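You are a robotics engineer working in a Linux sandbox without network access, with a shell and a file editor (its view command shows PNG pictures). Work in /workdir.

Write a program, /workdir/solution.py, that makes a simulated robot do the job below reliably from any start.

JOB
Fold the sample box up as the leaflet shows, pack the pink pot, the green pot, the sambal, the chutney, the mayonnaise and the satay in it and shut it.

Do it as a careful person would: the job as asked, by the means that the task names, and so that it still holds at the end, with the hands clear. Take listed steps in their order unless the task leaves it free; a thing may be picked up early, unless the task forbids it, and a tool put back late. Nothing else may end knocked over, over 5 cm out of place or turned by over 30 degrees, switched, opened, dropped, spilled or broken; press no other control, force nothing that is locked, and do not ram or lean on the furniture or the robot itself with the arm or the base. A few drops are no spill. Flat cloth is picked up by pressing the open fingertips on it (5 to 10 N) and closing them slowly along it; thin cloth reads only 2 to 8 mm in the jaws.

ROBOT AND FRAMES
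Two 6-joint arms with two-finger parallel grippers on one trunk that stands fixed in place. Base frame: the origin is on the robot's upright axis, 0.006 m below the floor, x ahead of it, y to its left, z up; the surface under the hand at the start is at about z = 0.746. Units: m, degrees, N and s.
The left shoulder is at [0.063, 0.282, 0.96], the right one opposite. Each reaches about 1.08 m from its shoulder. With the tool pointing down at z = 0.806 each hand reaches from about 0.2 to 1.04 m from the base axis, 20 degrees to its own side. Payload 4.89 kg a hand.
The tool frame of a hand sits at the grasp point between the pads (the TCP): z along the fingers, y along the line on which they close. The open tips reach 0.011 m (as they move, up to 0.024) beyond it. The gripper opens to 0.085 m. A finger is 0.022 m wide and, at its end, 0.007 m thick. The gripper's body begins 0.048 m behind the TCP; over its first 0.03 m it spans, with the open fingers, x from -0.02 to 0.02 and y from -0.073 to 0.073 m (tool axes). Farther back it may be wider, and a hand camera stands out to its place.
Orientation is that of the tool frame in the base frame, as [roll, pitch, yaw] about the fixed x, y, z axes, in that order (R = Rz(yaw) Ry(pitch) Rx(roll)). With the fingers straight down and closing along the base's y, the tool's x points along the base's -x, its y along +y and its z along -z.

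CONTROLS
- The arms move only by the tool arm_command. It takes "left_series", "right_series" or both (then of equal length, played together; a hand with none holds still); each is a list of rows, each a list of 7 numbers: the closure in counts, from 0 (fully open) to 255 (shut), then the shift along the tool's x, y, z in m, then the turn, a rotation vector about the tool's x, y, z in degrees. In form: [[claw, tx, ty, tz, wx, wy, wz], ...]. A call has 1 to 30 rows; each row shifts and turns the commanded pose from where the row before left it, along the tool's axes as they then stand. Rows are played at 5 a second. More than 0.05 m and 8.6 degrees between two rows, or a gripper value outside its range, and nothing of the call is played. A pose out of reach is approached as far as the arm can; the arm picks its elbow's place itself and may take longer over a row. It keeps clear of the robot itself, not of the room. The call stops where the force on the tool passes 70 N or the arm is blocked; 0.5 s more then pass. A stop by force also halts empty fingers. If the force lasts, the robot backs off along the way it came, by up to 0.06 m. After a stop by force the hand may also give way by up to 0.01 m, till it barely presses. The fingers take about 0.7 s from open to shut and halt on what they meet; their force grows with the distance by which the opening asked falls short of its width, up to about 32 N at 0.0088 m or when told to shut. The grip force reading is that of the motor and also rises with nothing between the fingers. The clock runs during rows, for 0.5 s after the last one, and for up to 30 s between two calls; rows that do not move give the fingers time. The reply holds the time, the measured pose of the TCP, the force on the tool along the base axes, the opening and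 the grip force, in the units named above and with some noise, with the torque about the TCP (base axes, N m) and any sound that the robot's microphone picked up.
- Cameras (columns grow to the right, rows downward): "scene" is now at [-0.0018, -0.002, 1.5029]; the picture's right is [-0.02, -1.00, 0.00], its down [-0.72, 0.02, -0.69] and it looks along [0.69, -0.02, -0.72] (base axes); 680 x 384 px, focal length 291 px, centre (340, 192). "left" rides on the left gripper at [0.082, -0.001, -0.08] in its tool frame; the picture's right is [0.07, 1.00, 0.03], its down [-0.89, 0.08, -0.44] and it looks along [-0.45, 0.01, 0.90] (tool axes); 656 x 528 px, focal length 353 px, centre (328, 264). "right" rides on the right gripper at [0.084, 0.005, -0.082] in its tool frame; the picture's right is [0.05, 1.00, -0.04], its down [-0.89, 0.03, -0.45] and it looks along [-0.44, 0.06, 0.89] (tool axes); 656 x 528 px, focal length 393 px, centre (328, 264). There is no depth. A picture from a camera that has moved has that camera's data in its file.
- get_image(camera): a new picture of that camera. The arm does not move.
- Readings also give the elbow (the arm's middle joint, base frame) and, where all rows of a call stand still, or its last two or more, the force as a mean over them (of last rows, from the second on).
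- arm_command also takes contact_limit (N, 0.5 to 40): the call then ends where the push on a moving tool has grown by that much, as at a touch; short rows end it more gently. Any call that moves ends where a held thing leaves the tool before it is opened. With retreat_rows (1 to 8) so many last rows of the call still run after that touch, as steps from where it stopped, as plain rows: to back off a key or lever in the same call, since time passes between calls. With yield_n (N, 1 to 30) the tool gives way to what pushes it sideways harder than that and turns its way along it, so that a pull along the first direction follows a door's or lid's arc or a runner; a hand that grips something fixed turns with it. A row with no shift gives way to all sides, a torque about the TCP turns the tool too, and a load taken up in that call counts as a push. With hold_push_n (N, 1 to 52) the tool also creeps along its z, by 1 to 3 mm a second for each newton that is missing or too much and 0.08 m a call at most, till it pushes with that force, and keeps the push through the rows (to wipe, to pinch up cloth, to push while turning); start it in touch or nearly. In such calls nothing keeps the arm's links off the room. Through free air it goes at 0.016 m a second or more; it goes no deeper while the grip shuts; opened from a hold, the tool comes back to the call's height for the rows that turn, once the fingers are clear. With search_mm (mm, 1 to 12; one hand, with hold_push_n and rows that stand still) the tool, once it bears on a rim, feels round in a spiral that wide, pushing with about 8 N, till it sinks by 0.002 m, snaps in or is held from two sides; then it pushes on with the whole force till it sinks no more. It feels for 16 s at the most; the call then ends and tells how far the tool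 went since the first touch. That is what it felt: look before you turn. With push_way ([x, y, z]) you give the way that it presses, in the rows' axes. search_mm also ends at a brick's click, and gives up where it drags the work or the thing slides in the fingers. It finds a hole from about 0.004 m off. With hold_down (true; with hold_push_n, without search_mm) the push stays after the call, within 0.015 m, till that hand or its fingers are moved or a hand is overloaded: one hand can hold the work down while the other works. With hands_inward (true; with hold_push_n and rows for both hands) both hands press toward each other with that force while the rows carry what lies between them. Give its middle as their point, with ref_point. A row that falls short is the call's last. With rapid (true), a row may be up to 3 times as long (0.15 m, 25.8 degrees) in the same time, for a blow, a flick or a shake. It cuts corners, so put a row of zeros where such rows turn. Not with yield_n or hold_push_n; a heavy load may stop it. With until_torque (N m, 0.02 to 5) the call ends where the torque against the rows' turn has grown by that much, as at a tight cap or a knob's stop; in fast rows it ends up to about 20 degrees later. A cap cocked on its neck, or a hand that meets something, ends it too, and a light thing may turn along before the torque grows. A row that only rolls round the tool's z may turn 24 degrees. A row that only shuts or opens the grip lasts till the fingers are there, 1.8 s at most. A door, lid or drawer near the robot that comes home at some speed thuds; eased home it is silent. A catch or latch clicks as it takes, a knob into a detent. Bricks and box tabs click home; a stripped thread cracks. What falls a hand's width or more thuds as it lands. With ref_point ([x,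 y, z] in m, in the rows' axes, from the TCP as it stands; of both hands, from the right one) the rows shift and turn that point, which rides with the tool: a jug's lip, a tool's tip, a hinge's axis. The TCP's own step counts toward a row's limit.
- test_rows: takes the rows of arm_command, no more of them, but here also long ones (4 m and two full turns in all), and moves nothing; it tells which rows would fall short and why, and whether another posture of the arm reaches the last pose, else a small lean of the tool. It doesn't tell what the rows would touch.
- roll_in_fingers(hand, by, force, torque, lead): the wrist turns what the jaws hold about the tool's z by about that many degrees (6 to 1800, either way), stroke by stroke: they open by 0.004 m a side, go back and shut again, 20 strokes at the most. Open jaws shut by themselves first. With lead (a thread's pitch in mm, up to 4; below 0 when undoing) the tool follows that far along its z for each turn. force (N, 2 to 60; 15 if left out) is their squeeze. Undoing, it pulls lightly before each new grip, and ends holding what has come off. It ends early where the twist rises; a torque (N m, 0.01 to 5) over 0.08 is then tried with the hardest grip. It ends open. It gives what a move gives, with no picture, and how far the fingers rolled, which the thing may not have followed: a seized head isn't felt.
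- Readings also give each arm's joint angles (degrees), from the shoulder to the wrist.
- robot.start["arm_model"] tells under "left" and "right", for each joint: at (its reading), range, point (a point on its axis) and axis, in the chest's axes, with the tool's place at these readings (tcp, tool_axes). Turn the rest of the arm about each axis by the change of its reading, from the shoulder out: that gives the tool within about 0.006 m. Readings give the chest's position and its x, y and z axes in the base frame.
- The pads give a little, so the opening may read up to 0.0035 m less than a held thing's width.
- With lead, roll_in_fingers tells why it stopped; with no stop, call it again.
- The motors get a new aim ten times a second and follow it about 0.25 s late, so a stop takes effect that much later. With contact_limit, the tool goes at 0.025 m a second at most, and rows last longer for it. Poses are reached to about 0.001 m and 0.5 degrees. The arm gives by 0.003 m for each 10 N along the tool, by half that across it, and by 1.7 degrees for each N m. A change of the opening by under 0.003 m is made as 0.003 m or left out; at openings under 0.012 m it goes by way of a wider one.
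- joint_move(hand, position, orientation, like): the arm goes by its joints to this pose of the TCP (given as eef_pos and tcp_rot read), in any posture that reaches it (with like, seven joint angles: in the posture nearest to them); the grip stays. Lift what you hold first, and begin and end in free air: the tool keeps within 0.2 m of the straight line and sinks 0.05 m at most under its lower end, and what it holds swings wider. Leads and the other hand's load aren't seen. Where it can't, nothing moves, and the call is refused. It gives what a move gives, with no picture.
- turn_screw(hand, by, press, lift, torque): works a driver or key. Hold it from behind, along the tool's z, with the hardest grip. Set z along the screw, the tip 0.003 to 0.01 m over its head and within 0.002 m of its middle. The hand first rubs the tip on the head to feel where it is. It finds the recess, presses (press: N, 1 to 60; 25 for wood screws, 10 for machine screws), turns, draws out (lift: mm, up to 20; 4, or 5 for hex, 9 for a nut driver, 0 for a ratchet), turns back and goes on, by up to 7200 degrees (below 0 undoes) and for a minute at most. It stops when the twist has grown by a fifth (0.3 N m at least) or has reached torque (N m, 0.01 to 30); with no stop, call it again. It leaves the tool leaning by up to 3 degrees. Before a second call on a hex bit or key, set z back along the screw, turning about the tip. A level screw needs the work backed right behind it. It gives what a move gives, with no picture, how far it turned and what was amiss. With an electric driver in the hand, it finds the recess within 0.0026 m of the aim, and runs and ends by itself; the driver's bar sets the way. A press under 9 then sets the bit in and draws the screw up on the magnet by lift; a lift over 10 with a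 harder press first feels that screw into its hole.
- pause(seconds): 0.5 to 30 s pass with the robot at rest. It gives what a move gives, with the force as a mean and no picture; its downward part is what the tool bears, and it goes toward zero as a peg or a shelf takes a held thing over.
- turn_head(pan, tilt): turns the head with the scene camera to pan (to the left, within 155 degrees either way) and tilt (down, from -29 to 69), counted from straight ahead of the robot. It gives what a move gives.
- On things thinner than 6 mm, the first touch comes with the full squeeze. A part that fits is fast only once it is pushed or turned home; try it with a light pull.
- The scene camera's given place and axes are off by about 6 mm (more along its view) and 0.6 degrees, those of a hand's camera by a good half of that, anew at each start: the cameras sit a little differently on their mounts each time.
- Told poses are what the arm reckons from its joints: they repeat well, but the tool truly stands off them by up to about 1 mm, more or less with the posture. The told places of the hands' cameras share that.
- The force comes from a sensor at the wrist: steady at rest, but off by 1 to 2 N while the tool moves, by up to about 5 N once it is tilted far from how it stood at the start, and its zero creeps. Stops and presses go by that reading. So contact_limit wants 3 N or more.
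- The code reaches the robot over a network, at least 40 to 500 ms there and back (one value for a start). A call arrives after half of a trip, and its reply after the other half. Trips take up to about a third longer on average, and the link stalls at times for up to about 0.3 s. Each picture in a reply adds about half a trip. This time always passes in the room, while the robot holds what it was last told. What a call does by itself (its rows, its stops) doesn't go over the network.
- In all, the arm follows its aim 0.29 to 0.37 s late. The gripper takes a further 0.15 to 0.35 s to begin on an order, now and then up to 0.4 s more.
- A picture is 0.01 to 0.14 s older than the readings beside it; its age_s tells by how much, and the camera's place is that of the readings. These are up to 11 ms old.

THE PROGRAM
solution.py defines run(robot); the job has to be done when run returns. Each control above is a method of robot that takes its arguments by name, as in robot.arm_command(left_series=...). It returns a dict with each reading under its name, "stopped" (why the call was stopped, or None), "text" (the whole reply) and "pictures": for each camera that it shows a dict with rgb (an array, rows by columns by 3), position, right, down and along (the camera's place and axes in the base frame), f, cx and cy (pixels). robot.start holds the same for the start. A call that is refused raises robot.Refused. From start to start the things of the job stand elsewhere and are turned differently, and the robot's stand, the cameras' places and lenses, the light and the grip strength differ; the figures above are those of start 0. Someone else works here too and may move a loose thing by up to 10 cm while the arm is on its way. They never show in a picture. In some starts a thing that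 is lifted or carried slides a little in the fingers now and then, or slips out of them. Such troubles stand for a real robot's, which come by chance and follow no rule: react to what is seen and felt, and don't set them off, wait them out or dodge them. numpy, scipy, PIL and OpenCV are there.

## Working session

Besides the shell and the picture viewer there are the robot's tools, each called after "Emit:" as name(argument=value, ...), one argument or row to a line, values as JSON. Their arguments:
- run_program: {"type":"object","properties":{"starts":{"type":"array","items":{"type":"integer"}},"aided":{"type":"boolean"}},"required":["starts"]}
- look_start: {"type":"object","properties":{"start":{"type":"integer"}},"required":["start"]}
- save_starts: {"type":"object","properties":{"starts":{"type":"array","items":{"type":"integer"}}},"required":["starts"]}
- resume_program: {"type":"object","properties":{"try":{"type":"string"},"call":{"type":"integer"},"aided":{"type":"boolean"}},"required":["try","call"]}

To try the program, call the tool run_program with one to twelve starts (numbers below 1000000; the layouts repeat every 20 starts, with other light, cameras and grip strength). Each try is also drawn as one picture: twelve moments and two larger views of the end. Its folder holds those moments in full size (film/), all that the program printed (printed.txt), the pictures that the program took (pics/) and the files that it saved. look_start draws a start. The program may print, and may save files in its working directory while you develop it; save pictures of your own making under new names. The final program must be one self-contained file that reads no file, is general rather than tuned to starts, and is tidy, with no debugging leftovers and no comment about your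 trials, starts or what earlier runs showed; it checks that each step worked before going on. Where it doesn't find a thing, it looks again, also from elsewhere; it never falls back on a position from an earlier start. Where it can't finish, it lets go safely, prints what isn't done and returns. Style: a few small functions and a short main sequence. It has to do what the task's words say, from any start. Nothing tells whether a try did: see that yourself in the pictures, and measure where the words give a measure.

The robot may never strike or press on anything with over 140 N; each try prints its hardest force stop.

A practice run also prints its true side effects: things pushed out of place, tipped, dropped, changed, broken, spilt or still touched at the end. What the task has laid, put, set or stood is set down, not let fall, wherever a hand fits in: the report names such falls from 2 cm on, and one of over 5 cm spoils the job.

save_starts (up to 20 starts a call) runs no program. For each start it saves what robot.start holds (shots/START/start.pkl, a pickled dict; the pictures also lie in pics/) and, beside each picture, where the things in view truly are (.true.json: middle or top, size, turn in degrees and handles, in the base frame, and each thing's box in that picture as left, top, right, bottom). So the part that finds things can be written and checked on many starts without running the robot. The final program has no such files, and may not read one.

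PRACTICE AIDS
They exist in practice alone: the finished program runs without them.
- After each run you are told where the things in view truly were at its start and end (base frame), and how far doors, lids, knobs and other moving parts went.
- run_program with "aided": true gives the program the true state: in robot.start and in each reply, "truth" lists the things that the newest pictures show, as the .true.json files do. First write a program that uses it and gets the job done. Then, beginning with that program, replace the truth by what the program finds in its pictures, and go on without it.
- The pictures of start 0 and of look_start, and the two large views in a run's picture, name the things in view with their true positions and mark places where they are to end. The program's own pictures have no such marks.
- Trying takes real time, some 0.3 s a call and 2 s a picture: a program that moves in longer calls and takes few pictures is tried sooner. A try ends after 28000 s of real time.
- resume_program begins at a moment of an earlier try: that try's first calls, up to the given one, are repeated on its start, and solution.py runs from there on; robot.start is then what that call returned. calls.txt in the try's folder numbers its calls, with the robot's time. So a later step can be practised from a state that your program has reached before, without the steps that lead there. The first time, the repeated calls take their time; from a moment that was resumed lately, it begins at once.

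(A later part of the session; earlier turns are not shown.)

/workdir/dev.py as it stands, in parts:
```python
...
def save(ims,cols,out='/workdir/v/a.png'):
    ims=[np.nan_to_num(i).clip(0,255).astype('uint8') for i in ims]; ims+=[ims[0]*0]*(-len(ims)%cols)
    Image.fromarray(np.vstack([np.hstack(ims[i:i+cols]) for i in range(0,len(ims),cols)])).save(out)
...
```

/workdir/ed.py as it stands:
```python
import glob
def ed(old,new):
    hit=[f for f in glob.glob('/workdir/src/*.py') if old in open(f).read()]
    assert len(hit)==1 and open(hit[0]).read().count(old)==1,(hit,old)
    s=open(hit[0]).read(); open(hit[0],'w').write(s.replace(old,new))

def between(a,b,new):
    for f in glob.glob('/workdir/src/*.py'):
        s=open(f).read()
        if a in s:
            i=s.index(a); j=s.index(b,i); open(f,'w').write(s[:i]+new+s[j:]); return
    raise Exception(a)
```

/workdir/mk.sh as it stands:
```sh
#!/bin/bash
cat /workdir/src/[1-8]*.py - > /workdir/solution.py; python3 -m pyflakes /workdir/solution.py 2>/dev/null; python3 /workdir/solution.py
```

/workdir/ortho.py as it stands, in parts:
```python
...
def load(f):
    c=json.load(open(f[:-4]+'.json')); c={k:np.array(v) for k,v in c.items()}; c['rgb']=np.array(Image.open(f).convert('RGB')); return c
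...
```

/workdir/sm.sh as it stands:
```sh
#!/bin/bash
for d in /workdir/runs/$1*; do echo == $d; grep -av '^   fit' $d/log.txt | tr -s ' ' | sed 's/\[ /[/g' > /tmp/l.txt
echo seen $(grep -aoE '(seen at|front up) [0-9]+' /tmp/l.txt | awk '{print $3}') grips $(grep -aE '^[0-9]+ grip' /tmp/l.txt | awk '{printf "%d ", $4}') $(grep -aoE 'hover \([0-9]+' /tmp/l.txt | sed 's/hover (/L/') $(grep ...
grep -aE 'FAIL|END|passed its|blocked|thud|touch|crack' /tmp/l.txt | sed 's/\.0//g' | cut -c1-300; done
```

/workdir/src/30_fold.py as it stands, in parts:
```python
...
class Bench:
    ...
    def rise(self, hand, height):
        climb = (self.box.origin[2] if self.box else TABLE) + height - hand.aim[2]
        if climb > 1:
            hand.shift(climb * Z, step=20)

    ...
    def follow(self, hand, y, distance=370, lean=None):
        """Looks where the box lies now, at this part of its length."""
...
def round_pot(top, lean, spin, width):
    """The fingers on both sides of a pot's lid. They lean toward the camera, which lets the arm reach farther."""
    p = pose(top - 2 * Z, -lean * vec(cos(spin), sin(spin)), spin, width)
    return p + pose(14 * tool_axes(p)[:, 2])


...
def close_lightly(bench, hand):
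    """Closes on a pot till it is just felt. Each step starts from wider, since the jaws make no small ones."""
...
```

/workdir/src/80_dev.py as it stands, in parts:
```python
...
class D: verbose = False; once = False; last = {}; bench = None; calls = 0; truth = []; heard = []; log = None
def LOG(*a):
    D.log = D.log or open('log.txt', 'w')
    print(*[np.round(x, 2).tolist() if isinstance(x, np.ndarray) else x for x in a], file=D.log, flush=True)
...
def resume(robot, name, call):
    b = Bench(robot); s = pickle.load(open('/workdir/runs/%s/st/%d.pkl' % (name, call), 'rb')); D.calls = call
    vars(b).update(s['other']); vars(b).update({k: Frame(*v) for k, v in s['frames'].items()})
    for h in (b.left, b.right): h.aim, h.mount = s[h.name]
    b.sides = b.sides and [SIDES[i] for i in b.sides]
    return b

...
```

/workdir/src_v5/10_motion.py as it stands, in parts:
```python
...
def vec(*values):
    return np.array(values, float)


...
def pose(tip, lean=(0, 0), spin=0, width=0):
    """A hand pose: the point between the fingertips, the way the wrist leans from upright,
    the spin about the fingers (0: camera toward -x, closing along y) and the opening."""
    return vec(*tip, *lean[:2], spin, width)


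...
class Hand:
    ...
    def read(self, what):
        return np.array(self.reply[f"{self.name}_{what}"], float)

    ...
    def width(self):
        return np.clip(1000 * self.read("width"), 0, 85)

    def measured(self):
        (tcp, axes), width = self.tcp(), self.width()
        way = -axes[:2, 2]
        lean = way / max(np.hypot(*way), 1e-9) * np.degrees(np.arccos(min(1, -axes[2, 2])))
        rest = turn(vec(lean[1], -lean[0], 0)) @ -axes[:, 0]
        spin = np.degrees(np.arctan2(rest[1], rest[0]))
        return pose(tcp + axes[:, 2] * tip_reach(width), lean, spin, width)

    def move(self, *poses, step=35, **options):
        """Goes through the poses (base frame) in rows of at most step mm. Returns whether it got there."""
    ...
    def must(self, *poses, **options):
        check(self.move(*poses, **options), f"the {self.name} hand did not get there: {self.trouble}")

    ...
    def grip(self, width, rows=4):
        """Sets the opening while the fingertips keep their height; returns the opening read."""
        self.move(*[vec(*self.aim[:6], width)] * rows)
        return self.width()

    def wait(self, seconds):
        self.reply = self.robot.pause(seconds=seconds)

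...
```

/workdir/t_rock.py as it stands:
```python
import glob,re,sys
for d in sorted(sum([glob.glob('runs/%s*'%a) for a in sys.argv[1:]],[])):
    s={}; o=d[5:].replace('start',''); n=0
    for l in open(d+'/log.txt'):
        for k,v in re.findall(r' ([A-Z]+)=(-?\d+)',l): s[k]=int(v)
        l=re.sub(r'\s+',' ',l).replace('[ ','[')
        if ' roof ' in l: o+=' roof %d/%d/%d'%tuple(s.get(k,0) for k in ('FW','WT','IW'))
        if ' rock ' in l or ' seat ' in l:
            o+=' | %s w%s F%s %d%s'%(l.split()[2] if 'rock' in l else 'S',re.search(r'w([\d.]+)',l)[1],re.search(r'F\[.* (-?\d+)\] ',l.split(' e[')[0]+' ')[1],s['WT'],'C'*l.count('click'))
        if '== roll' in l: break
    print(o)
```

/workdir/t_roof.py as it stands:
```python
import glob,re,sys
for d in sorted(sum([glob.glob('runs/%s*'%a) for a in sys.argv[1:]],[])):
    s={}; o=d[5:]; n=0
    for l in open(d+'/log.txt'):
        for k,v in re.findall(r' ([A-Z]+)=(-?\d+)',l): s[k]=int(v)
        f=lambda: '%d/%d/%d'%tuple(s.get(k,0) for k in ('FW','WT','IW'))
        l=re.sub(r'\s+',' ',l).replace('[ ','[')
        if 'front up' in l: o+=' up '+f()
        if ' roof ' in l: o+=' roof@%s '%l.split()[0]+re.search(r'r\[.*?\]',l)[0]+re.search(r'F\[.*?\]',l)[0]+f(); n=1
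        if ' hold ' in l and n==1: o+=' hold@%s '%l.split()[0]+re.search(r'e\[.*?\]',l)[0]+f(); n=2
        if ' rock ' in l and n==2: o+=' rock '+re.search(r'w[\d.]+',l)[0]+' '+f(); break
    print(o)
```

```bash
cd /workdir && ./sm.sh 084; python3 t_roof.py 084; python3 t_rock.py 084
```

```text
== /workdir/runs/084_start206
seen 83 81 90 92 78 70 52 39 63 95 94 7 grips
297 FAIL press_the_front_wall_home: the box is lost from sight l[-121 322 313] w0 F[0 0 0] r[-60 -103 383] w60.1 F[0 0 -1] e[-1 2 0]
306 FAIL press_the_front_wall_home: the box is lost from sight l[-121 322 313] w0 F[0 0 0] r[-60 -104 383] w60.1 F[0 0 0] e[-1 2 0]
315 FAIL press_the_front_wall_home: the box is lost from sight l[-121 322 313] w0 F[0 0 0] r[-58 -104 383] w60.5 F[0 0 0] e[-1 2 0]
324 FAIL press_the_front_wall_home: the box is lost from sight l[-121 322 313] w0 F[0 0 0] r[-58 -104 384] w60.5 F[0 1 -1] e[-1 2 0]
END BW=44 FW=89 IW=90 LBE=88 LFE=90 LLW=94 LS=89 LF=62 RBE=90 RFE=90 RLW=92 RS=89 WT=89 [254, -315, 15] [112, -186, 15] [158, -282, 15] [-65, -351, 15] [31, -291, 15] [-95, -199, 15]
== /workdir/runs/084_start207
seen 83 84 88 106 80 76 51 39 60 94 93 9 90 grips 1 4 1 1 3 4 L0 L0 L0 L0 L0 L0 pin gre sam chu may sat
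END BW=88 FW=91 IW=86 LBE=88 LFE=90 LLW=92 LS=88 L=95 LF=85 RBE=88 RFE=90 RLW=93 RS=89 WT=93 [-58, -35, 18] [1, -35, 18] [-59, 33, 18] [60, -33, 18] [1, 35, 18] [61, 32, 18]
== /workdir/runs/084_start208
seen 84 84 92 104 78 78 53 39 67 96 93 5 89 grips 3 3 2 2 4 3 L0 L0 L0 L0 L0 L0 pin gre sam chu may sat
END BW=91 FW=89 IW=88 LBE=90 LFE=90 LLW=94 LS=89 L=92 LF=88 RBE=90 RFE=90 RLW=92 RS=89 WT=91 [-60, -31, 19] [-0, -33, 19] [-60, 34, 19] [61, -32, 19] [2, 35, 19] [61, 35, 19]
== /workdir/runs/084_start209
seen 83 21 84 90 104 78 74 53 37 64 94 93 5 90 grips 3 2 1 2 3 3 L0 L7 L0 L0 L0 L0 pin gre sam chu may sat
END BW=88 FW=89 IW=90 LBE=89 LFE=90 LLW=92 LS=88 L=95 LF=84 RBE=90 RFE=90 RLW=92 RS=89 WT=90 [-58, -32, 18] [59, 34, 18] [2, -31, 18] [-58, 34, 18] [64, -30, 18] [2, 33, 18]
== /workdir/runs/084_start210
seen 84 82 92 90 78 76 52 39 66 96 95 7 90 grips 3 4 3 2 3 2 L0 L0 L0 L0 L0 L0 pin gre sam chu may sat
END BW=88 FW=89 IW=87 LBE=89 LFE=90 LLW=94 LS=89 L=94 LF=86 RBE=89 RFE=90 RLW=93 RS=89 WT=92 [-60, -31, 19] [-1, -33, 19] [-62, 33, 19] [59, -33, 19] [1, 35, 19] [60, 33, 19]
== /workdir/runs/084_start211
seen 83 82 92 90 72 70 51 39 63 96 94 0 89 grips 2 2 2 2 2 2 L0 L14 L0 L0 L0 L0 pin gre sam chu may sat
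END BW=88 FW=90 IW=85 LBE=89 LFE=90 LLW=94 LS=90 L=95 LF=85 RBE=88 RFE=90 RLW=93 RS=89 WT=94 [-56, -31, 17] [61, 32, 17] [2, -31, 17] [-58, 34, 17] [62, -29, 17] [4, 33, 17]
== /workdir/runs/084_start212
seen 82 82 90 90 78 74 53 39 63 95 94 1 90 grips 3 3 2 3 2 5 L0 L0 L0 L0 L0 L0 pin gre sam chu may sat
386 grip 42 2.9 r[221 -234 14] w42.5 F[-1 0 0] e[-1 1 0] heard: crack stopped in row 9 (right hand): the held thing left the tool; the commanded pose is now the measured one
END BW=87 FW=91 IW=85 LBE=88 LFE=90 LLW=94 LS=89 L=94 LF=84 RBE=90 RFE=90 RLW=92 RS=89 WT=94 [-55, -32, 17] [3, -34, 17] [-57, 33, 17] [62, -33, 17] [4, 34, 17] [62, 34, 17]
== /workdir/runs/084_start213
seen 83 84 92 88 80 78 50 40 62 92 92 9 90 grips 2 1 1 2 2 2 L0 L0 L0 L0 L7 L0 L7 pin gre sam chu may sat
END BW=91 FW=90 IW=87 LBE=89 LFE=90 LLW=90 LS=89 L=94 LF=86 RBE=88 RFE=90 RLW=90 RS=90 WT=92 [-60, -33, 18] [2, -33, 18] [-59, 34, 18] [61, -33, 18] [63, 36, 18] [1, 34, 18]
084_start206 up 18/16/0 roof@147 r[0 -54 53]F[-2 -10 12]92/63/13 hold@165 e[-1 -1 0]91/79/8 rock w9.4 91/74/107
084_start207 up 0/16/-1 roof@147 r[0 -54 54]F[-1 -11 12]93/59/14 hold@165 e[1 -1 0]91/77/8 rock w9.2 91/71/109
084_start208 up 0/16/0 roof@148 r[1 -53 52]F[-1 -7 10]92/49/33 hold@166 e[-1 0 0]91/68/22 rock w9.6 91/76/105
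084_start209 up 34/8/-1 roof@162 r[0 -50 52]F[0 -5 7]92/63/12 hold@180 e[0 -1 0]91/74/8 rock w9.7 91/74/107
084_start210 up 3/53/13 roof@147 r[0 -55 54]F[-1 -11 12]92/60/13 hold@165 e[0 -1 0]89/79/7 rock w9.2 89/71/109
084_start211 up 15/50/14 roof@147 r[2 -56 53]F[-2 -13 13]93/59/13 hold@165 e[0 -1 0]91/76/7 rock w15.9 88/81/85
084_start212 up 15/50/13 roof@148 r[2 -53 51]F[-1 -7 7]92/68/9 hold@166 e[0 -1 0]91/78/8 rock w9.2 91/72/109
084_start213 up 3/54/15 roof@148 r[1 -57 53]F[-4 -20 15]93/55/20 hold@166 e[1 0 0]91/78/12 rock w19.1 88/90/71
084_206 roof 92/63/13 | 0 w9.4 F-5 74 | 0 w9.4 F7 74 | 4 w10.1 F10 76 | 8 w11.3 F11 80CC | 12 w12.9 F12 84 | S w0.0 F30 90
084_207 roof 93/59/14 | 0 w9.2 F-6 71 | 0 w9.2 F5 71 | 4 w9.5 F3 72 | 8 w10.4 F8 74 | 12 w12.0 F10 78 | S w0.0 F32 89CC
084_208 roof 92/49/33 | 0 w9.6 F-3 76 | 0 w9.3 F12 76 | 4 w9.6 F14 77 | 8 w10.9 F13 79 | 12 w12.2 F10 82CC | S w0.0 F32 91
084_209 roof 92/63/12 | 0 w9.7 F-5 74 | 0 w9.7 F2 74 | 4 w9.7 F2 77 | 8 w10.8 F7 79CC | 12 w12.0 F6 79 | S w0.0 F26 91
084_210 roof 92/60/13 | 0 w9.2 F-7 71 | 0 w9.2 F2 71 | 4 w10.0 F3 74 | 8 w11.2 F4 78 | 12 w12.8 F6 82CC | S w0.0 F29 90
084_211 roof 93/59/13 | 0 w15.9 F-4 81 | -6 w11.6 F-7 70 | 0 w10.0 F-4 70 | -6 w11.2 F-9 65 | 0 w9.2 F-6 71 | 0 w9.2 F3 71 | 4 w10.0 F1 74 | 8 w11.6 F3 79CC | 12 w12.8 F4 79 | S w0.0 F30 91
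084_212 roof 92/68/9 | 0 w9.2 F-9 72 | 0 w9.2 F-7 72 | 4 w9.5 F2 72 | 8 w10.1 F7 74 | 12 w11.5 F9 79 | S w0.0 F31 90CC
084_213 roof 93/55/20 | 0 w19.1 F-6 90 | -6 w14.8 F-6 76 | 0 w14.0 F-4 76 | -6 w11.3 F-4 69 | 0 w10.5 F-4 69 | -6 w11.3 F-5 65 | 0 w9.4 F-6 72 | 0 w9.4 F6 72 | 4 w10.1 F4 74 | 8 w11.7 F6 80CC | 12 w13.7 F7 86 | S w0.0 F34 94
```

```bash
cd /workdir && grep -a -B3 -A12 '== set_the_box' runs/084_start206/log.txt | cut -c1-160; echo; grep -a -B8 -A6 'crack' runs/084_start212/log.txt | tr -s ' '| cut -c1-260; ls runs/084_start206/st | grep '^p' | tail -18 | tr '\n' ' '; python3 - <<'E'
import pickle,glob
from PIL import Image
import numpy as np
f=sorted(glob.glob('runs/084_start206/st/p*right.pkl'))[-17:-13]
W=Image.new('RGB',(656*2,528*2))
for i,k in enumerate(f): W.paste(Image.fromarray(np.uint8(pickle.load(open(k,'rb'))[0]['rgb'])),(656*(i%2),528*(i//2)))
W.save('/tmp/m.png'); print(f)
E
sed -n 355,390p runs/084_start212/calls.txt | tr '\n' ';'
```

```text
283 lift l[  1 215 152] w2.7 F[1 0 0]  e[-1  3  0] BW=44 LF=80
   fit outline 7 0.31
289 tray seen at 7   e[-1  2  0] LF=62
289 == set_the_box_on_its_floor   e[-1  2  0]
   fit [574.02, 108.28, 4.49] [0.6, 0.02]
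   fit [574.02, 108.28, 4.49] [0.6, 0.02]
   fit [572.89, 108.23, 4.45] [0.76, 0.02]
   fit [572.89, 108.23, 4.45] [0.76, 0.02]
   fit [573.86, 108.27, 4.55] [0.62, 0.02]
   fit [573.86, 108.27, 4.55] [0.62, 0.02]
   fit [574.29, 108.3, 4.25] [0.51, 0.02]
   fit [574.53, 104.58, 4.23] [0.49, 0.02]
297 FAIL press_the_front_wall_home: the box is lost from sight l[-121  322  313] w0.0 F[0 0 0] r[ -60 -103  383] w60.1 F[ 0  0 -1]  e[-1  2  0]
   fit [573.74, 108.26, 4.41] [0.6, 0.02]
   fit [573.74, 108.26, 4.41] [0.6, 0.02]
   fit [573.07, 108.23, 4.43] [0.75, 0.02]

344 hover (0, 45) [ 549. -142.5 767.8] [[0. 0. 0.]] r[ -45 -249 59] w66.8 F[-1 0 0] e[-1 1 0]
351 grip 46 3.1 r[ -44 -249 13] w46.8 F[-1 0 0] e[-1 1 0]
 fit [575.9, 109.09, 4.13] [0.51, 1.0]
356 down r[ 0 -32 16] w46.8 F[-1 -1 2] gre[ 2. -31. 17.] t0 e[-1 1 0]
 fit [575.91, 109.4, 4.14] [0.51, 1.0]
361 == pack_a_pot e[-1 1 0]
 fit [575.91, 109.38, 4.15] [0.51, 1.0]
370 hover (0, 45) [ 813. -108. 767.8] [[0. 0. 0.]] r[ 221 -234 60] w66.4 F[-1 0 0] e[-1 1 0]
386 grip 42 2.9 r[ 221 -234 14] w42.5 F[-1 0 0] e[-1 1 0] heard: crack stopped in row 9 (right hand): the held thing left the tool; the commanded pose is now the measured one
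 fit [575.71, 109.36, 4.11] [0.51, 1.0]
391 down r[-60 34 16] w42.5 F[-1 -1 1] sam[-58. 36. 17.] t0 e[-1 1 0]
 fit [575.65, 109.54, 4.12] [0.51, 1.0]
396 == pack_a_pot e[-1 1 0]
 fit [575.62, 109.55, 4.13] [0.51, 1.0]
405 hover (0, 45) [705. -82.5 767.8] [[ 0. -1.5 0. ]] r[ 115 -201 58] w66.8 F[-1 0 0] e[-1 0 0]
p279_left.pkl p289_right.pkl p291_right.pkl p293_right.pkl p295_right.pkl p297_right.pkl p300_right.pkl p302_right.pkl p304_right.pkl p306_right.pkl p309_right.pkl p311_right.pkl p313_right.pkl p315_right.pkl p318_right.pkl p320_right.pkl p322_right.pkl p324_right.pkl ['runs/084_start206/st/p289_right.pkl', 'runs/084_start206/st/p291_right.pkl', 'runs/084_start206/st/p293_right.pkl', 'runs/084_start206/st/p295_right.pkl']
355 926.1 s arm_command;356 929.9 s arm_command;357 931.6 s arm_command;358 934.6 s arm_command;359 938.7 s arm_command;360 939.7 s arm_command;361 939.9 s get_image;362 941.1 s arm_command;363 941.2 s get_image;364 943.2 s arm_command;365 943.4 s get_image;366 947.6 s arm_command;367 947.7 s get_image;368 949.4 s arm_command;369 950.6 s arm_command;370 950.8 s get_image;371 953.5 s arm_command;372 956.2 s arm_command;373 959.2 s arm_command;374 961.9 s arm_command;375 964.7 s arm_command;376 967.3 s arm_command;377 970.4 s arm_command;378 973.2 s arm_command;379 974.2 s arm_command;380 976.9 s arm_command;381 980.1 s arm_command;382 982.9 s arm_command;383 986.0 s arm_command;384 988.6 s arm_command;385 991.5 s arm_command;386 994.1 s arm_command;387 995.9 s arm_command;388 996.1 s get_image;389 998.0 s arm_command;390 1003.9 s arm_command;
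```

View /tmp/m.png

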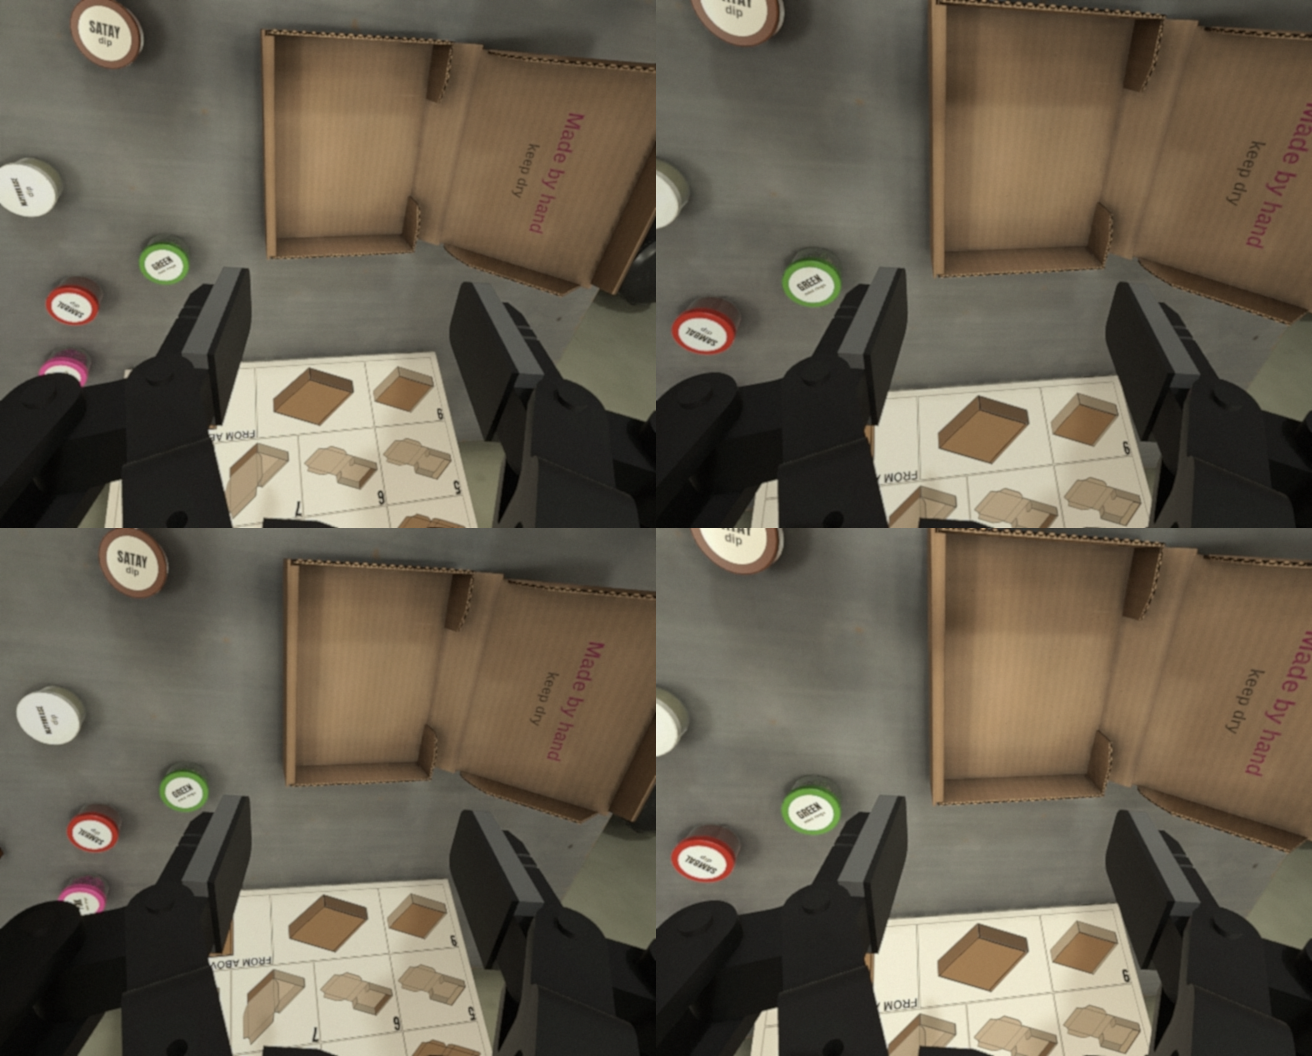

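```bash
cd /workdir && python3 - <<'E'
from ed import ed
ed('bench.follow(bench.right, -20)','bench.follow(bench.right, 15)')
ed('bench.follow(right, -20)','bench.follow(right, 15)')
ed('''        squeeze = hand.read("grip_force")
''','''        squeeze = hand.read("grip_force")
        LOG("   sq", D.calls, "%.1f %.1f %.1f" % (width, hand.width(), squeeze), *D.heard)  #DEV
''')
E
./mk.sh <<'E'
def run(robot):
    b=resume(robot,"084_start212",370)
    b.right.aim[:6]=b.right.measured()[:6]
    LOG(b.pot_widths, robot.start['text'])
    close_lightly(b,b.right)
    print(open('log.txt').read())
E
```

```text
(no output)
```

Emit:
resume_program(
  try="084_start212",
  call=371,
  aided=true,
)

```text
start 212: the program ran to its end; ended at 974 s after 7 calls; force stops 0; side effects: pot sambal is still touched; picture: runs/085_start212/film.png
truly, at the start (base frame, m): sample box middle [0.664, 0.213, 0.739], turned 125.0 degrees; pink pot middle [0.888, -0.088, 0.752], turned -72.0 degrees; sample box inside top [0.663, 0.212, 0.741], turned 125.0 degrees; green pot middle [0.55, -0.141, 0.752], turned -129.0 degrees; sambal middle [0.815, -0.106, 0.752], turned 18.0 degrees; chutney middle [0.706, -0.082, 0.752], turned 147.0 degrees; mayonnaise middle [0.571, -0.05, 0.752], turned -165.0 degrees; satay middle [0.813, 0.002, 0.752], turned -91.0 degrees; rack frame middle [0.777, -0.419, 0.766], turned -83.0 degrees; sample box right side middle [0.594, 0.314, 0.739], turned to 0.0 degrees (shut 90.0, open 0.0); top rail middle [0.745, -0.231, 0.744], turned 8.0 degrees; sample box right back ear middle [0.51, 0.256, 0.739], turned to 0.0 degrees (shut 90.0, open 0.0); sample box right front ear middle [0.681, 0.374, 0.739], turned to -0.0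 degrees (shut 90.0, open 0.0); top rail middle [0.759, -0.17, 0.744], turned 10.0 degrees; sample box front wall middle [0.749, 0.271, 0.739], turned to -0.0 degrees (shut 90.0, open 0.0); sample box back wall middle [0.579, 0.154, 0.739], turned to -0.0 degrees (shut 90.0, open 0.0)
truly, at the end (base frame, m): sample box middle [0.575, 0.11, 0.739], turned 4.0 degrees; pink pot middle [0.521, 0.076, 0.755], turned -69.0 degrees; sample box inside top [0.575, 0.112, 0.741], turned 4.0 degrees; green pot middle [0.58, 0.078, 0.755], turned -124.0 degrees; sambal middle [0.815, -0.107, 0.752], turned 18.0 degrees; chutney middle [0.706, -0.082, 0.752], turned 147.0 degrees; mayonnaise middle [0.571, -0.05, 0.752], turned -165.0 degrees; satay middle [0.813, 0.002, 0.752], turned -91.0 degrees; top rail middle [0.759, -0.17, 0.744], turned 10.0 degrees; top rail middle [0.745, -0.231, 0.744], turned 8.0 degrees; peg cap middle [0.912, -0.259, 0.746], turned 119.0 degrees; sample box right front ear middle [0.656, 0.037, 0.761], turned to 89.5 degrees (shut 90.0, open 0.0); peg cap middle [0.915, -0.32, 0.746], turned 114.0 degrees; sample box lid flap middle [0.56, 0.329, 0.891], turned to 61.4 degrees (shut 90.0, open 0.0); sample box right side middle [0.677, 0.117, 0.761], turned to 89.1 degrees (shut 90.0, open 0.0); sample box front wall middle [0.581, 0.028, 0.761], turned to 89.3 degrees (shut 90.0, open 0.0)
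truly, parts that move: sample box right side turns from 90 (shut) to 0 (open) degrees: 0 at the start, 0 to 137.6 on the way, 89.1 at the end; sample box right back ear turns from 90 (shut) to 0 (open) degrees: 0 at the start, -6.6 to 156.1 on the way, 89.7 at the end; sample box right front ear turns from 90 (shut) to 0 (open) degrees: -0 at the start, -6.7 to 139.1 on the way, 89.5 at the end; sample box front wall turns from 90 (shut) to 0 (open) degrees: -0 at the start, -0 to 92.3 on the way, 89.3 at the end; sample box back wall turns from 90 (shut) to 0 (open) degrees: -0 at the start, -0.2 to 91.5 on the way, 43.4 at the end; sample box right lid wing turns from 90 (shut) to 0 (open) degrees: 0 at the start, 0 to 155 on the way, 92 at the end; sample box wall top turns from 90 (shut) to 0 (open) degrees: -0 at the start, -0 to 97.6 on the way, 88.1 at the end; sample box left side turns from 90 (shut) to 0 (open) degrees: 0 at the start, 0 to 138.6 on the way, 89.1 at the end
[46.0, 46.0] time_s: 953.5
left_eef_pos: [0.43, 0.4204, 1.0742]
left_tcp_rot: [-179.8, 0.0, -180.0]
left_wrist_force: [0.3, 0.0, 0.3]
left_moment: [-0.03, 0.05, 0.01]
left_width: 0.0
left_grip_force: 69.8
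left_joint angles: [-21.4, -19.9, 0.0, 116.2, 96.2, 89.8, -21.4]
left_elbow: [-0.0722, 0.3609, 1.3601]
right_eef_pos: [0.8133, -0.108, 0.7694]
right_tcp_rot: [-179.9, 0.0, -135.0]
right_wrist_force: [-0.5, -0.1, 0.5]
right_moment: [0.02, -0.06, -0.01]
right_width: 0.0664
right_grip_force: 0.1
right_joint angles: [13.1, 57.0, 0.0, 60.5, 117.4, 90.1, -32.0]
right_elbow: [0.405, -0.3331, 1.192]
right joints allow a turn about the tool's z of: [200.0, -140.0]
chest position: [0.0001, -0.0002, 0.9598]
chest axes: [[1.0, 0.0, 0.0], [0.0, 1.0, 0.0], [0.0, 0.0, 1.0]]
head pan, tilt: [21.0, 46.4]
   sq 371 48.5 48.4 0.1
   sq 372 48.0 48.4 0.0
   sq 373 47.5 47.2 0.0
   sq 374 47.0 47.2 0.0
   sq 375 46.5 46.8 0.5
   sq 376 46.0 46.8 1.0
   sq 377 45.5 46.4 3.3
377  grip 45 3.3 r[ 221 -235   14] w46.4 F[-1  0  1]  e[-1  1  0] FW=89 LF=61 RFE=90 RS=89
```

```bash
cd /workdir && grep -al crack runs/*/log.txt runs/*/printed.txt 2>/dev/null; for f in $(grep -al crack runs/*/log.txt runs/*/printed.txt 2>/dev/null | head -6); do echo == $f; grep -a -B4 -A2 crack $f | tr -s ' ' | cut -c1-170 | head -24; done; ls *.md *.txt 2>/dev/null; ./mk.sh <<'E'
def run(robot):
    print([l for l in robot.start['text'].split('\n') if not l.startswith(('left','chest','head','right_j','right_el','right j'))])
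E
```

```text
runs/050_start4/log.txt
runs/052_start4/log.txt
runs/054_start4/log.txt
runs/084_start212/log.txt
== runs/050_start4/log.txt
 fit [576.83, 128.59, 4.17] [0.51, 1.0]
296 == pack_a_pot e[0 1 0]
 fit [576.82, 128.75, 4.18] [0.51, 1.0]
304 hover (0, 45) [751.5 -66. 779.7] [[0. 0. 0.]] r[ 160 -208 59] w66.0 F[-1 -1 1] e[0 1 0]
310 grip 41 22.6 r[ 160 -207 15] w43.9 F[ 0 -1 1] e[0 1 0] heard: crack stopped in row 4 (right hand): the held thing left the tool; the commanded pose is now the measure
 fit [577.12, 128.35, 3.94] [0.51, 1.0]
315 down r[ 0 34 17] w43.9 F[-1 -1 2] chu[ 2. 35. 18.] t0 e[0 2 0]
== runs/052_start4/log.txt
306 grip 51.0 0.1 t=754.3 r[ 160 -207 13] w51.2 F[-1 -1 1] e[0 1 0] FW=89 IW=90 LF=80 RFE=90 RS=89 WT=89
307 grip 51.0 0.0 t=755.3 r[ 160 -207 13] w51.2 F[-2 -1 1] e[0 1 0]
308 grip 51.0 0.1 t=756.4 r[ 160 -207 13] w51.2 F[-1 -1 1] e[0 1 0]
309 grip 47.8 0.0 t=758.5 r[ 160 -207 13] w47.6 F[-1 -1 1] e[0 1 0] heard: crack stopped in row 4 (right hand): the held thing left the tool; the commanded pose is now th
310 grip 47.8 0.1 t=759.5 r[ 160 -207 13] w47.6 F[-1 -1 1] e[0 1 0]
311 grip 47.8 0.1 t=760.6 r[ 160 -207 13] w47.6 F[-1 -1 1] e[0 1 0]
== runs/054_start4/log.txt
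315 grip 44.0 25.2 t=779.2 r[ 160 -207 13] w47.2 F[-1 -1 1] e[0 1 0]
316 grip 43.0 28.7 t=781.9 r[ 160 -207 14] w46.8 F[-1 -1 1] e[0 1 0]
317 grip 42.0 26.5 t=785.4 r[ 160 -207 13] w45.6 F[-1 -1 1] e[0 1 0]
318 grip 41.0 26.6 t=788.6 r[ 159 -207 14] w44.5 F[-1 -1 1] e[0 1 0]
319 grip 40.0 34.8 t=791.0 r[ 159 -207 13] w43.9 F[-1 -1 1] e[0 1 0] heard: crack
320 grip 66.0 0.0 t=792.5 r[ 160 -207 13] w66.4 F[-1 -1 1] e[0 1 0]
324 grip 53.0 0.1 t=801.2 r[ 20 -290 14] w53.6 F[-1 -1 1] e[0 1 0]
== runs/084_start212/log.txt
 fit [575.91, 109.4, 4.14] [0.51, 1.0]
361 == pack_a_pot e[-1 1 0]
 fit [575.91, 109.38, 4.15] [0.51, 1.0]
370 hover (0, 45) [ 813. -108. 767.8] [[0. 0. 0.]] r[ 221 -234 60] w66.4 F[-1 0 0] e[-1 1 0]
386 grip 42 2.9 r[ 221 -234 14] w42.5 F[-1 0 0] e[-1 1 0] heard: crack stopped in row 9 (right hand): the held thing left the tool; the commanded pose is now the measured
 fit [575.71, 109.36, 4.11] [0.51, 1.0]
391 down r[-60 34 16] w42.5 F[-1 -1 1] sam[-58. 36. 17.] t0 e[-1 1 0]
```

Emit:
resume_program(
  try="084_start212",
  call=378,
)

```text
start 212: the program ran to its end; ended at 973 s after 0 calls; force stops 0; side effects: pot sambal broken; the hand isn't clear of pot sambal; picture: runs/086_start212/film.png
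truly, at the start (base frame, m): sample box middle [0.664, 0.213, 0.739], turned 125.0 degrees; pink pot middle [0.888, -0.088, 0.752], turned -72.0 degrees; sample box inside top [0.663, 0.212, 0.741], turned 125.0 degrees; green pot middle [0.55, -0.141, 0.752], turned -129.0 degrees; sambal middle [0.815, -0.106, 0.752], turned 18.0 degrees; chutney middle [0.706, -0.082, 0.752], turned 147.0 degrees; mayonnaise middle [0.571, -0.05, 0.752], turned -165.0 degrees; satay middle [0.813, 0.002, 0.752], turned -91.0 degrees; rack frame middle [0.777, -0.419, 0.766], turned -83.0 degrees; sample box right side middle [0.594, 0.314, 0.739], turned to 0.0 degrees (shut 90.0, open 0.0); top rail middle [0.745, -0.231, 0.744], turned 8.0 degrees; sample box right back ear middle [0.51, 0.256, 0.739], turned to 0.0 degrees (shut 90.0, open 0.0); sample box right front ear middle [0.681, 0.374, 0.739], turned to -0.0 degrees (shut 90.0, open 0.0); top rail middle [0.759, -0.17, 0.744], turned 10.0 degrees; sample box front wall middle [0.749, 0.271, 0.739], turned to -0.0 degrees (shut 90.0, open 0.0); sample box back wall middle [0.579, 0.154, 0.739], turned to -0.0 degrees (shut 90.0, open 0.0)
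truly, at the end (base frame, m): sample box middle [0.575, 0.11, 0.739], turned 4.0 degrees; pink pot middle [0.521, 0.076, 0.755], turned -69.0 degrees; sample box inside top [0.575, 0.112, 0.741], turned 4.0 degrees; green pot middle [0.58, 0.078, 0.755], turned -124.0 degrees; sambal middle [0.815, -0.107, 0.752], turned 18.0 degrees; chutney middle [0.706, -0.082, 0.752], turned 147.0 degrees; mayonnaise middle [0.571, -0.05, 0.752], turned -165.0 degrees; satay middle [0.813, 0.002, 0.752], turned -91.0 degrees; top rail middle [0.759, -0.17, 0.744], turned 10.0 degrees; top rail middle [0.745, -0.231, 0.744], turned 8.0 degrees; peg cap middle [0.912, -0.259, 0.746], turned 119.0 degrees; peg cap middle [0.915, -0.32, 0.746], turned 114.0 degrees; sample box lid flap middle [0.56, 0.329, 0.891], turned to 61.4 degrees (shut 90.0, open 0.0); sample box right side middle [0.677, 0.117, 0.761], turned to 89.1 degrees (shut 90.0, open 0.0); sample box wall top middle [0.581, 0.032, 0.782], turned to 88.1 degrees (shut 90.0, open 0.0); sample box inner wall middle [0.581, 0.036, 0.761], turned to 91.0 degrees (shut 90.0, open 0.0)
truly, parts that move: sample box right side turns from 90 (shut) to 0 (open) degrees: 0 at the start, 0 to 89.1 on the way, 89.1 at the end; sample box right back ear turns from 90 (shut) to 0 (open) degrees: 0 at the start, 0 to 0 on the way, 0 at the end; sample box right front ear turns from 90 (shut) to 0 (open) degrees: -0 at the start, -0 to -0 on the way, -0 at the end; sample box front wall turns from 90 (shut) to 0 (open) degrees: -0 at the start, -0 to -0 on the way, -0 at the end; sample box back wall turns from 90 (shut) to 0 (open) degrees: -0 at the start, -0 to -0 on the way, -0 at the end; sample box lid flap turns from 90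 (shut) to 0 (open) degrees: 61.4 at the start, 61.4 to 61.4 on the way, 61.4 at the end; sample box wall top turns from 90 (shut) to 0 (open) degrees: 88.1 at the start, 88.1 to 88.1 on the way, 88.1 at the end; sample box inner wall turns from 90 (shut) to 0 (open) degrees: 91 at the start, 91 to 91 on the way, 91 at the end
['time_s: 973.2', 'right_eef_pos: [0.8134, -0.1087, 0.7734]', 'right_tcp_rot: [-180.0, 0.0, -135.0]', 'right_wrist_force: [-0.4, -0.3, 0.6]', 'right_mean force: [-0.91, -0.45, 1.0]', 'right_moment: [0.03, -0.05, -0.01]', 'right_width: 0.0455', 'right_grip_force: 0.1', 'heard: crack', 'stopped in row 9 (right hand): the held thing left the tool; the commanded pose is now the measured one']
```

```bash
cd /workdir && for r in 051 052 053 054 055 056; do echo == $r; grep -a ' grip ' runs/$r*/log.txt | tr -s ' ' | sed -E 's/ t=[0-9.]+ r\[[^]]*\]//; s/ F\[.*e\[[^]]*\]//; s/^[0-9]+ grip //; s/ [A-Z]+=[0-9]+//g; s/stopped.*/ST/' | tr '\n' ';' | cut -c1-1300; echo; done; tail -32 runs/054_start4/solution.py
```

```text
== 051

== 052
51.0 0.1 w51.2;51.0 0.0 w51.2;51.0 0.1 w51.2;47.8 0.0 w47.6 heard: crack ST;47.8 0.1 w47.6;47.8 0.1 w47.6;44.6 5.0 w45.6;44.6 4.0 w45.6;44.6 4.3 w45.6;41.4 22.7 w43.9;41.4 22.8 w43.9;41.4 22.4 w43.9;

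== 053
50.5 0.0 w51.2;54.0 0.0 w54.0;50.0 0.0 w50.1;53.5 0.1 w54.0;49.5 0.1 w50.1;53.0 0.2 w53.2;49.0 1.0 w49.7;52.5 0.0 w52.4;48.5 3.8 w49.1;52.0 0.0 w51.6;48.0 5.3 w48.8;51.5 0.0 w51.2;47.5 6.8 w48.8;51.0 0.1 w51.2;47.0 7.2 w48.8;50.5 0.1 w51.2;46.5 12.1 w48.0;50.0 0.0 w50.4;46.0 14.5 w48.0;49.5 0.1 w50.1;45.5 15.5 w48.0;49.0 2.2 w49.1;

== 054
53.0 0.1 w53.2;52.0 0.1 w52.0;51.0 0.0 w51.2;50.0 0.0 w50.1;49.0 1.1 w49.7;48.0 10.8 w48.4;47.0 11.1 w48.4;46.0 8.9 w48.4 ST;45.0 15.5 w48.0;44.0 25.2 w47.2;43.0 28.7 w46.8;42.0 26.5 w45.6;41.0 26.6 w44.5;40.0 34.8 w43.9 heard: crack;66.0 0.0 w66.4;53.0 0.1 w53.6;52.0 0.1 w52.4;51.0 0.1 w51.6;50.0 0.4 w50.8;49.0 9.5 w49.1;48.0 0.1 w48.4 ST;47.0 0.4 w47.6;66.0 0.0 w66.4;51.0 0.0 w51.2;47.8 0.0 w48.4;66.0 0.1 w66.4;46.0 3.7 w47.2;66.0 0.1 w65.7;53.0 0.1 w52.8;52.0 0.1 w52.0;51.0 0.0 w50.8;50.0 0.9 w50.4;49.0 4.4 w50.4;48.0 18.4 w50.4;47.0 16.5 w50.4;

== 055

== 056

    b.sides = b.sides and [SIDES[i] for i in b.sides]
    return b

def rest(b, first, once=True, skip=0):
    D.once = once
    for step in STEPS[[s[0] for s in STEPS].index(first) + skip:]:
        if not carry_out(b, *step): break
    else: b.let_go()

def run(robot):
    b=resume(robot,"050_start4",304)
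    hand=b.right; pot=vec(751.5,-66,779.7); grasp=(0,45)
    def g(*ws):
        hand.play([vec(*hand.aim[:6], w) for w in ws for _ in range(4)])
        REP(" grip %.1f %.1f t=%.1f" % (ws[-1], hand.read("grip_force"), hand.reply['time_s']), hand)
    hand.must(round_pot(pot + 25 * Z, *grasp, 66), round_pot(pot, *grasp, 66), step=5, contact_limit=6)
    for width in np.arange(53, 39, -1):
        g(width+4.5,width)
    g(66); b.rise(hand,80)
    pot=vec(618,-159,779.7)
    hand.must(round_pot(pot + 60 * Z, *grasp, 66))
    hand.must(round_pot(pot + 25 * Z, *grasp, 66), round_pot(pot, *grasp, 66), step=5, contact_limit=6)
    for width in np.arange(53, 46, -1):
        g(width+4.5,width)
    g(66); hand.wait(20)
    g(51); g(47.8); g(66); hand.wait(20); g(46)
    g(66); b.rise(hand,80)
    pot=vec(444,-23,779.7)
    hand.must(round_pot(pot + 60 * Z, *grasp, 66))
    hand.must(round_pot(pot + 25 * Z, *grasp, 66), round_pot(pot, *grasp, 66), step=5, contact_limit=6)
    for width in np.arange(53, 46, -1):
        g(width+4.5,width)
```

```bash
cd /workdir && ./mk.sh <<'E'
def run(robot):
    b=resume(robot,"084_start212",370); hand=b.right
    hand.aim[:6]=hand.measured()[:6]
    def g(w):
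        D.heard=[]
        hand.move(*[vec(*hand.aim[:6], o) for o in [w+4]*4+[w]*5])
        h=' '.join(D.heard)
        return float(hand.read('grip_force')), 'C'*('crack' in h)+'S'*('stopped' in h)
    for k,pot in enumerate([None,(705,-83.5),(570,-51.5),(812,0.5)]):
        if pot:
            pot=vec(*pot,767.8); hand.grip(66); b.rise(hand,80)
            hand.must(round_pot(pot+60*Z,0,45,66)); hand.must(round_pot(pot+25*Z,0,45,66),round_pot(pot,0,45,66),step=5)
        w=49; o=''
        while w>40:
            f,t=g(w); o+=' %.2f:%.1f%s'%(w,f,t)
            if f>1.5: break
            w-=0.25
        print(k,o)
        for d in (0,0.5,1,2):
            o=''
            for i in range(14):
                f,t=g(w-d); o+=' %.1f%s'%(f,t)
                if 'C' in t: break
            print('  ',w-d,o, hand.width().round(1))
            if 'C' in t: break
E
```

```text
(no output)
```

Emit:
resume_program(
  try="084_start212",
  call=371,
)

```text
start 212: the program ran to its end; ended at 1620 s after 242 calls; force stops 0; side effects: pot sambal broken; pot chutney broken; pot satay is still touched; picture: runs/087_start212/film.png
truly, at the start (base frame, m): sample box middle [0.664, 0.213, 0.739], turned 125.0 degrees; pink pot middle [0.888, -0.088, 0.752], turned -72.0 degrees; sample box inside top [0.663, 0.212, 0.741], turned 125.0 degrees; green pot middle [0.55, -0.141, 0.752], turned -129.0 degrees; sambal middle [0.815, -0.106, 0.752], turned 18.0 degrees; chutney middle [0.706, -0.082, 0.752], turned 147.0 degrees; mayonnaise middle [0.571, -0.05, 0.752], turned -165.0 degrees; satay middle [0.813, 0.002, 0.752], turned -91.0 degrees; rack frame middle [0.777, -0.419, 0.766], turned -83.0 degrees; sample box right side middle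 [0.594, 0.314, 0.739], turned to 0.0 degrees (shut 90.0, open 0.0); top rail middle [0.745, -0.231, 0.744], turned 8.0 degrees; sample box right back ear middle [0.51, 0.256, 0.739], turned to 0.0 degrees (shut 90.0, open 0.0); sample box right front ear middle [0.681, 0.374, 0.739], turned to -0.0 degrees (shut 90.0, open 0.0); top rail middle [0.759, -0.17, 0.744], turned 10.0 degrees; sample box front wall middle [0.749, 0.271, 0.739], turned to -0.0 degrees (shut 90.0, open 0.0); sample box back wall middle [0.579, 0.154, 0.739], turned to -0.0 degrees (shut 90.0, open 0.0)
truly, at the end (base frame, m): sample box middle [0.575, 0.11, 0.739], turned 4.0 degrees; pink pot middle [0.521, 0.076, 0.755], turned -69.0 degrees; sample box inside top [0.575, 0.112, 0.741], turned 4.0 degrees; green pot middle [0.58, 0.078, 0.755], turned -124.0 degrees; sambal middle [0.816, -0.106, 0.752], turned 17.0 degrees; chutney middle [0.707, -0.081, 0.752], turned 146.0 degrees; mayonnaise middle [0.571, -0.051, 0.752], turned -169.0 degrees; satay middle [0.813, 0.004, 0.752], turned -93.0 degrees; sample box right side middle [0.677, 0.117, 0.761], turned to 89.1 degrees (shut 90.0, open 0.0); top rail middle [0.759, -0.17, 0.744], turned 10.0 degrees; sample box wall top middle [0.581, 0.032, 0.782], turned to 88.1 degrees (shut 90.0, open 0.0); sample box inner wall middle [0.581, 0.036, 0.761], turned to 91.0 degrees (shut 90.0, open 0.0); sample box lid flap middle [0.56, 0.329, 0.891], turned to 61.4 degrees (shut 90.0, open 0.0); top rail middle [0.745, -0.231, 0.744], turned 8.0 degrees; sample box right back ear middle [0.647, 0.194, 0.761], turned to 89.7 degrees (shut 90.0, open 0.0); sample box left lid wing middle [0.468, 0.262, 0.835], turned to 93.6 degrees (shut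 90.0, open 0.0)
truly, parts that move: sample box right side turns from 90 (shut) to 0 (open) degrees: 0 at the start, 0 to 89.1 on the way, 89.1 at the end; sample box right back ear turns from 90 (shut) to 0 (open) degrees: 0 at the start, 0 to 89.7 on the way, 89.7 at the end; sample box right front ear turns from 90 (shut) to 0 (open) degrees: -0 at the start, -0 to -0 on the way, -0 at the end; sample box front wall turns from 90 (shut) to 0 (open) degrees: -0 at the start, -0 to -0 on the way, -0 at the end; sample box back wall turns from 90 (shut) to 0 (open) degrees: -0 at the start, -0 to -0 on the way, -0 at the end; sample box lid flap turns from 90 (shut) to 0 (open) degrees: 61.4 at the start, 61.4 to 61.4 on the way, 61.4 at the end; sample box wall top turns from 90 (shut) to 0 (open) degrees: 88.1 at the start, 88.1 to 88.1 on the way, 88.1 at the end; sample box inner wall turns from 90 (shut) to 0 (open) degrees: 91 at the start, 91 to 91 on the way, 91 at the end
0  49.00:0.3 48.75:0.0 48.50:0.4 48.25:0.0 48.00:0.2 47.75:0.0 47.50:0.1 47.25:0.5 47.00:0.7 46.75:0.2 46.50:0.5 46.25:2.8
   46.25  1.9 1.1 0.7 0.2 0.5 0.5 0.2 2.4 2.4 1.5 0.8 1.2 0.4 0.0 47.2
   45.75  2.8 1.7 1.4 3.3 2.3 1.0 3.7 2.7 1.6 1.5 3.2 2.2 1.4 1.5 46.8
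   45.25  10.2 10.2 0.1CS 45.5
1  49.00:0.0 48.75:0.1 48.50:0.1 48.25:0.0 48.00:0.0 47.75:0.1 47.50:0.1 47.25:0.0 47.00:0.0 46.75:0.1 46.50:0.1 46.25:0.1 46.00:0.0 45.75:0.1 45.50:2.2
   45.5  1.3 1.4 1.0 0.6 2.3 1.4 1.1 0.8 0.2 2.4 1.7 0.8 0.4 1.0 46.1
   45.0  2.7 2.0 3.7 2.3 2.0 3.9 0.1CS 45.2
2  49.00:0.3 48.75:0.0 48.50:0.1 48.25:0.0 48.00:0.1 47.75:0.1 47.50:0.1 47.25:0.1 47.00:0.1 46.75:0.0 46.50:1.8
   46.5  1.6 0.8 0.3 0.0 0.1 1.2 0.0 0.2 0.0 0.1 0.1 0.0 0.1 0.1 46.8
   46.0  2.8 1.1 1.0 0.6 0.3 0.3 0.2 0.0 0.5 0.9 0.6 0.1 0.0 0.0 46.4
   45.5  4.1 1.7 5.6 2.0 1.1 5.5 2.1 1.4 5.7 2.2 0.5 5.1 2.1 1.2 46.4
   44.5  20.9 23.8 11.8 21.7 23.2 20.5 23.1 23.1 23.3 20.0 23.6 23.9 21.4 23.2 46.4
3  49.00:0.2 48.75:0.0 48.50:0.5 48.25:0.0 48.00:0.0 47.75:0.2 47.50:0.1 47.25:0.3 47.00:0.1 46.75:0.0 46.50:4.0
   46.5  2.1 1.2 0.4 0.7 0.0 4.2 1.6 1.7 0.3 0.4 0.4 0.4 3.8 2.1 47.2
   46.0  6.6 2.9 5.6 3.6S 6.7 3.5 6.0 2.8 6.1 2.4 5.6 2.6 6.3 2.8 47.2
   45.5  1.8S 17.3S 5.5S 0.1S 0.7S 1.9S 13.5S 6.0S 4.8S 1.3S 1.9S 5.9S 5.4S 15.7S 47.2
   44.5  23.1 25.6 19.3 20.5 22.9 21.8 23.1 21.9 25.3 21.8 18.5 20.6 23.7 26.1 47.2
```

```bash
cd /workdir && grep -ahoE ' grip [0-9]+ [0-9.]+ r' runs/06[45]*/log.txt runs/076*/log.txt runs/084*/log.txt | awk '{printf "%s ", $2; if(NR%6==0) printf "| "}'; ./mk.sh <<'E'
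def run(robot):
    b=resume(robot,"084_start212",370); hand=b.right
    hand.aim[:6]=hand.measured()[:6]
    def g(w):
        D.heard=[]
        hand.move(*[vec(*hand.aim[:6], o) for o in [w+4]*4+[w]*5])
        h=' '.join(D.heard)
        return float(hand.read('grip_force')), 'C'*('crack' in h)+'S'*('stopped' in h)
    for k,pot in enumerate([(813,-108),(705,-83.5),(570,-51.5),(812,0.5)]):
        pot=vec(*pot,767.8)
        if k:
            hand.grip(66); b.rise(hand,80)
            hand.must(round_pot(pot+60*Z,0,45,66)); hand.must(round_pot(pot+25*Z,0,45,66),round_pot(pot,0,45,66),step=5)
        o=''
        for i,th in enumerate((0.6,0.6,0.6,0.8,0.8,0.8,1,1,1.2,1.2,1.2,1.2)):
            w=47.6-0.03*i
            while w>40:
                f,t=g(w); o+=t
                if f>th: break
                w-=0.15
            hand.loaded=True; a=hand.aim.copy()
            hand.move(a+pose(10*Z),step=10); hand.wait(10); f2=float(hand.read('grip_force')); fz=hand.read('wrist_force')[2]
            ok=hand.loaded; hand.loaded=False
            hand.move(a,step=4); hand.grip(56); hand.wait(2)
            o+=' %.1f:%.1f>%.1f/%.1f%s'%(w,f,f2,fz-hand.read('wrist_force')[2],'' if ok else 'LOST')
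        print(k,o)
E
```

```text
50 49 50 49 49 49 | 43 43 43 44 43 43 | 45 46 45 46 45 45 | 43 43 43 43 43 43 | 49 49 48 49 48 49 | 49 48 49 49 48 49 | 43 43 43 43 44 43 | 47 46 47 46 46 46 | 47 47 46 47 46 47 | 47 48 48 47 47 48 | 48 49 49 48 48 49 | 47 46 46 46 46 46 | 47 48 47 47 47 47 | 47 46 46 46 47 46 | 43 43 43 43 43 44 | 43 43 43 43 42 43 | 45 45 45 45 46 46 | 49 49 49 50 49 49 | 42 43 43 42 42 42 | 49 49 49 49 49 49 | 49 49 48 49 49 49 | 43 43 42 42 43 42 | 49 49 49 49 49 50 | 48 47 48 48 47 47 | 47 46 46 46 47 47 | 49 49 49 49 49 49 | 49 49 48 49 48 49 | 43 43 42 43 42 43 | 46 46 42 45 46 46 | 45 45 45 45 45 45 | 
```

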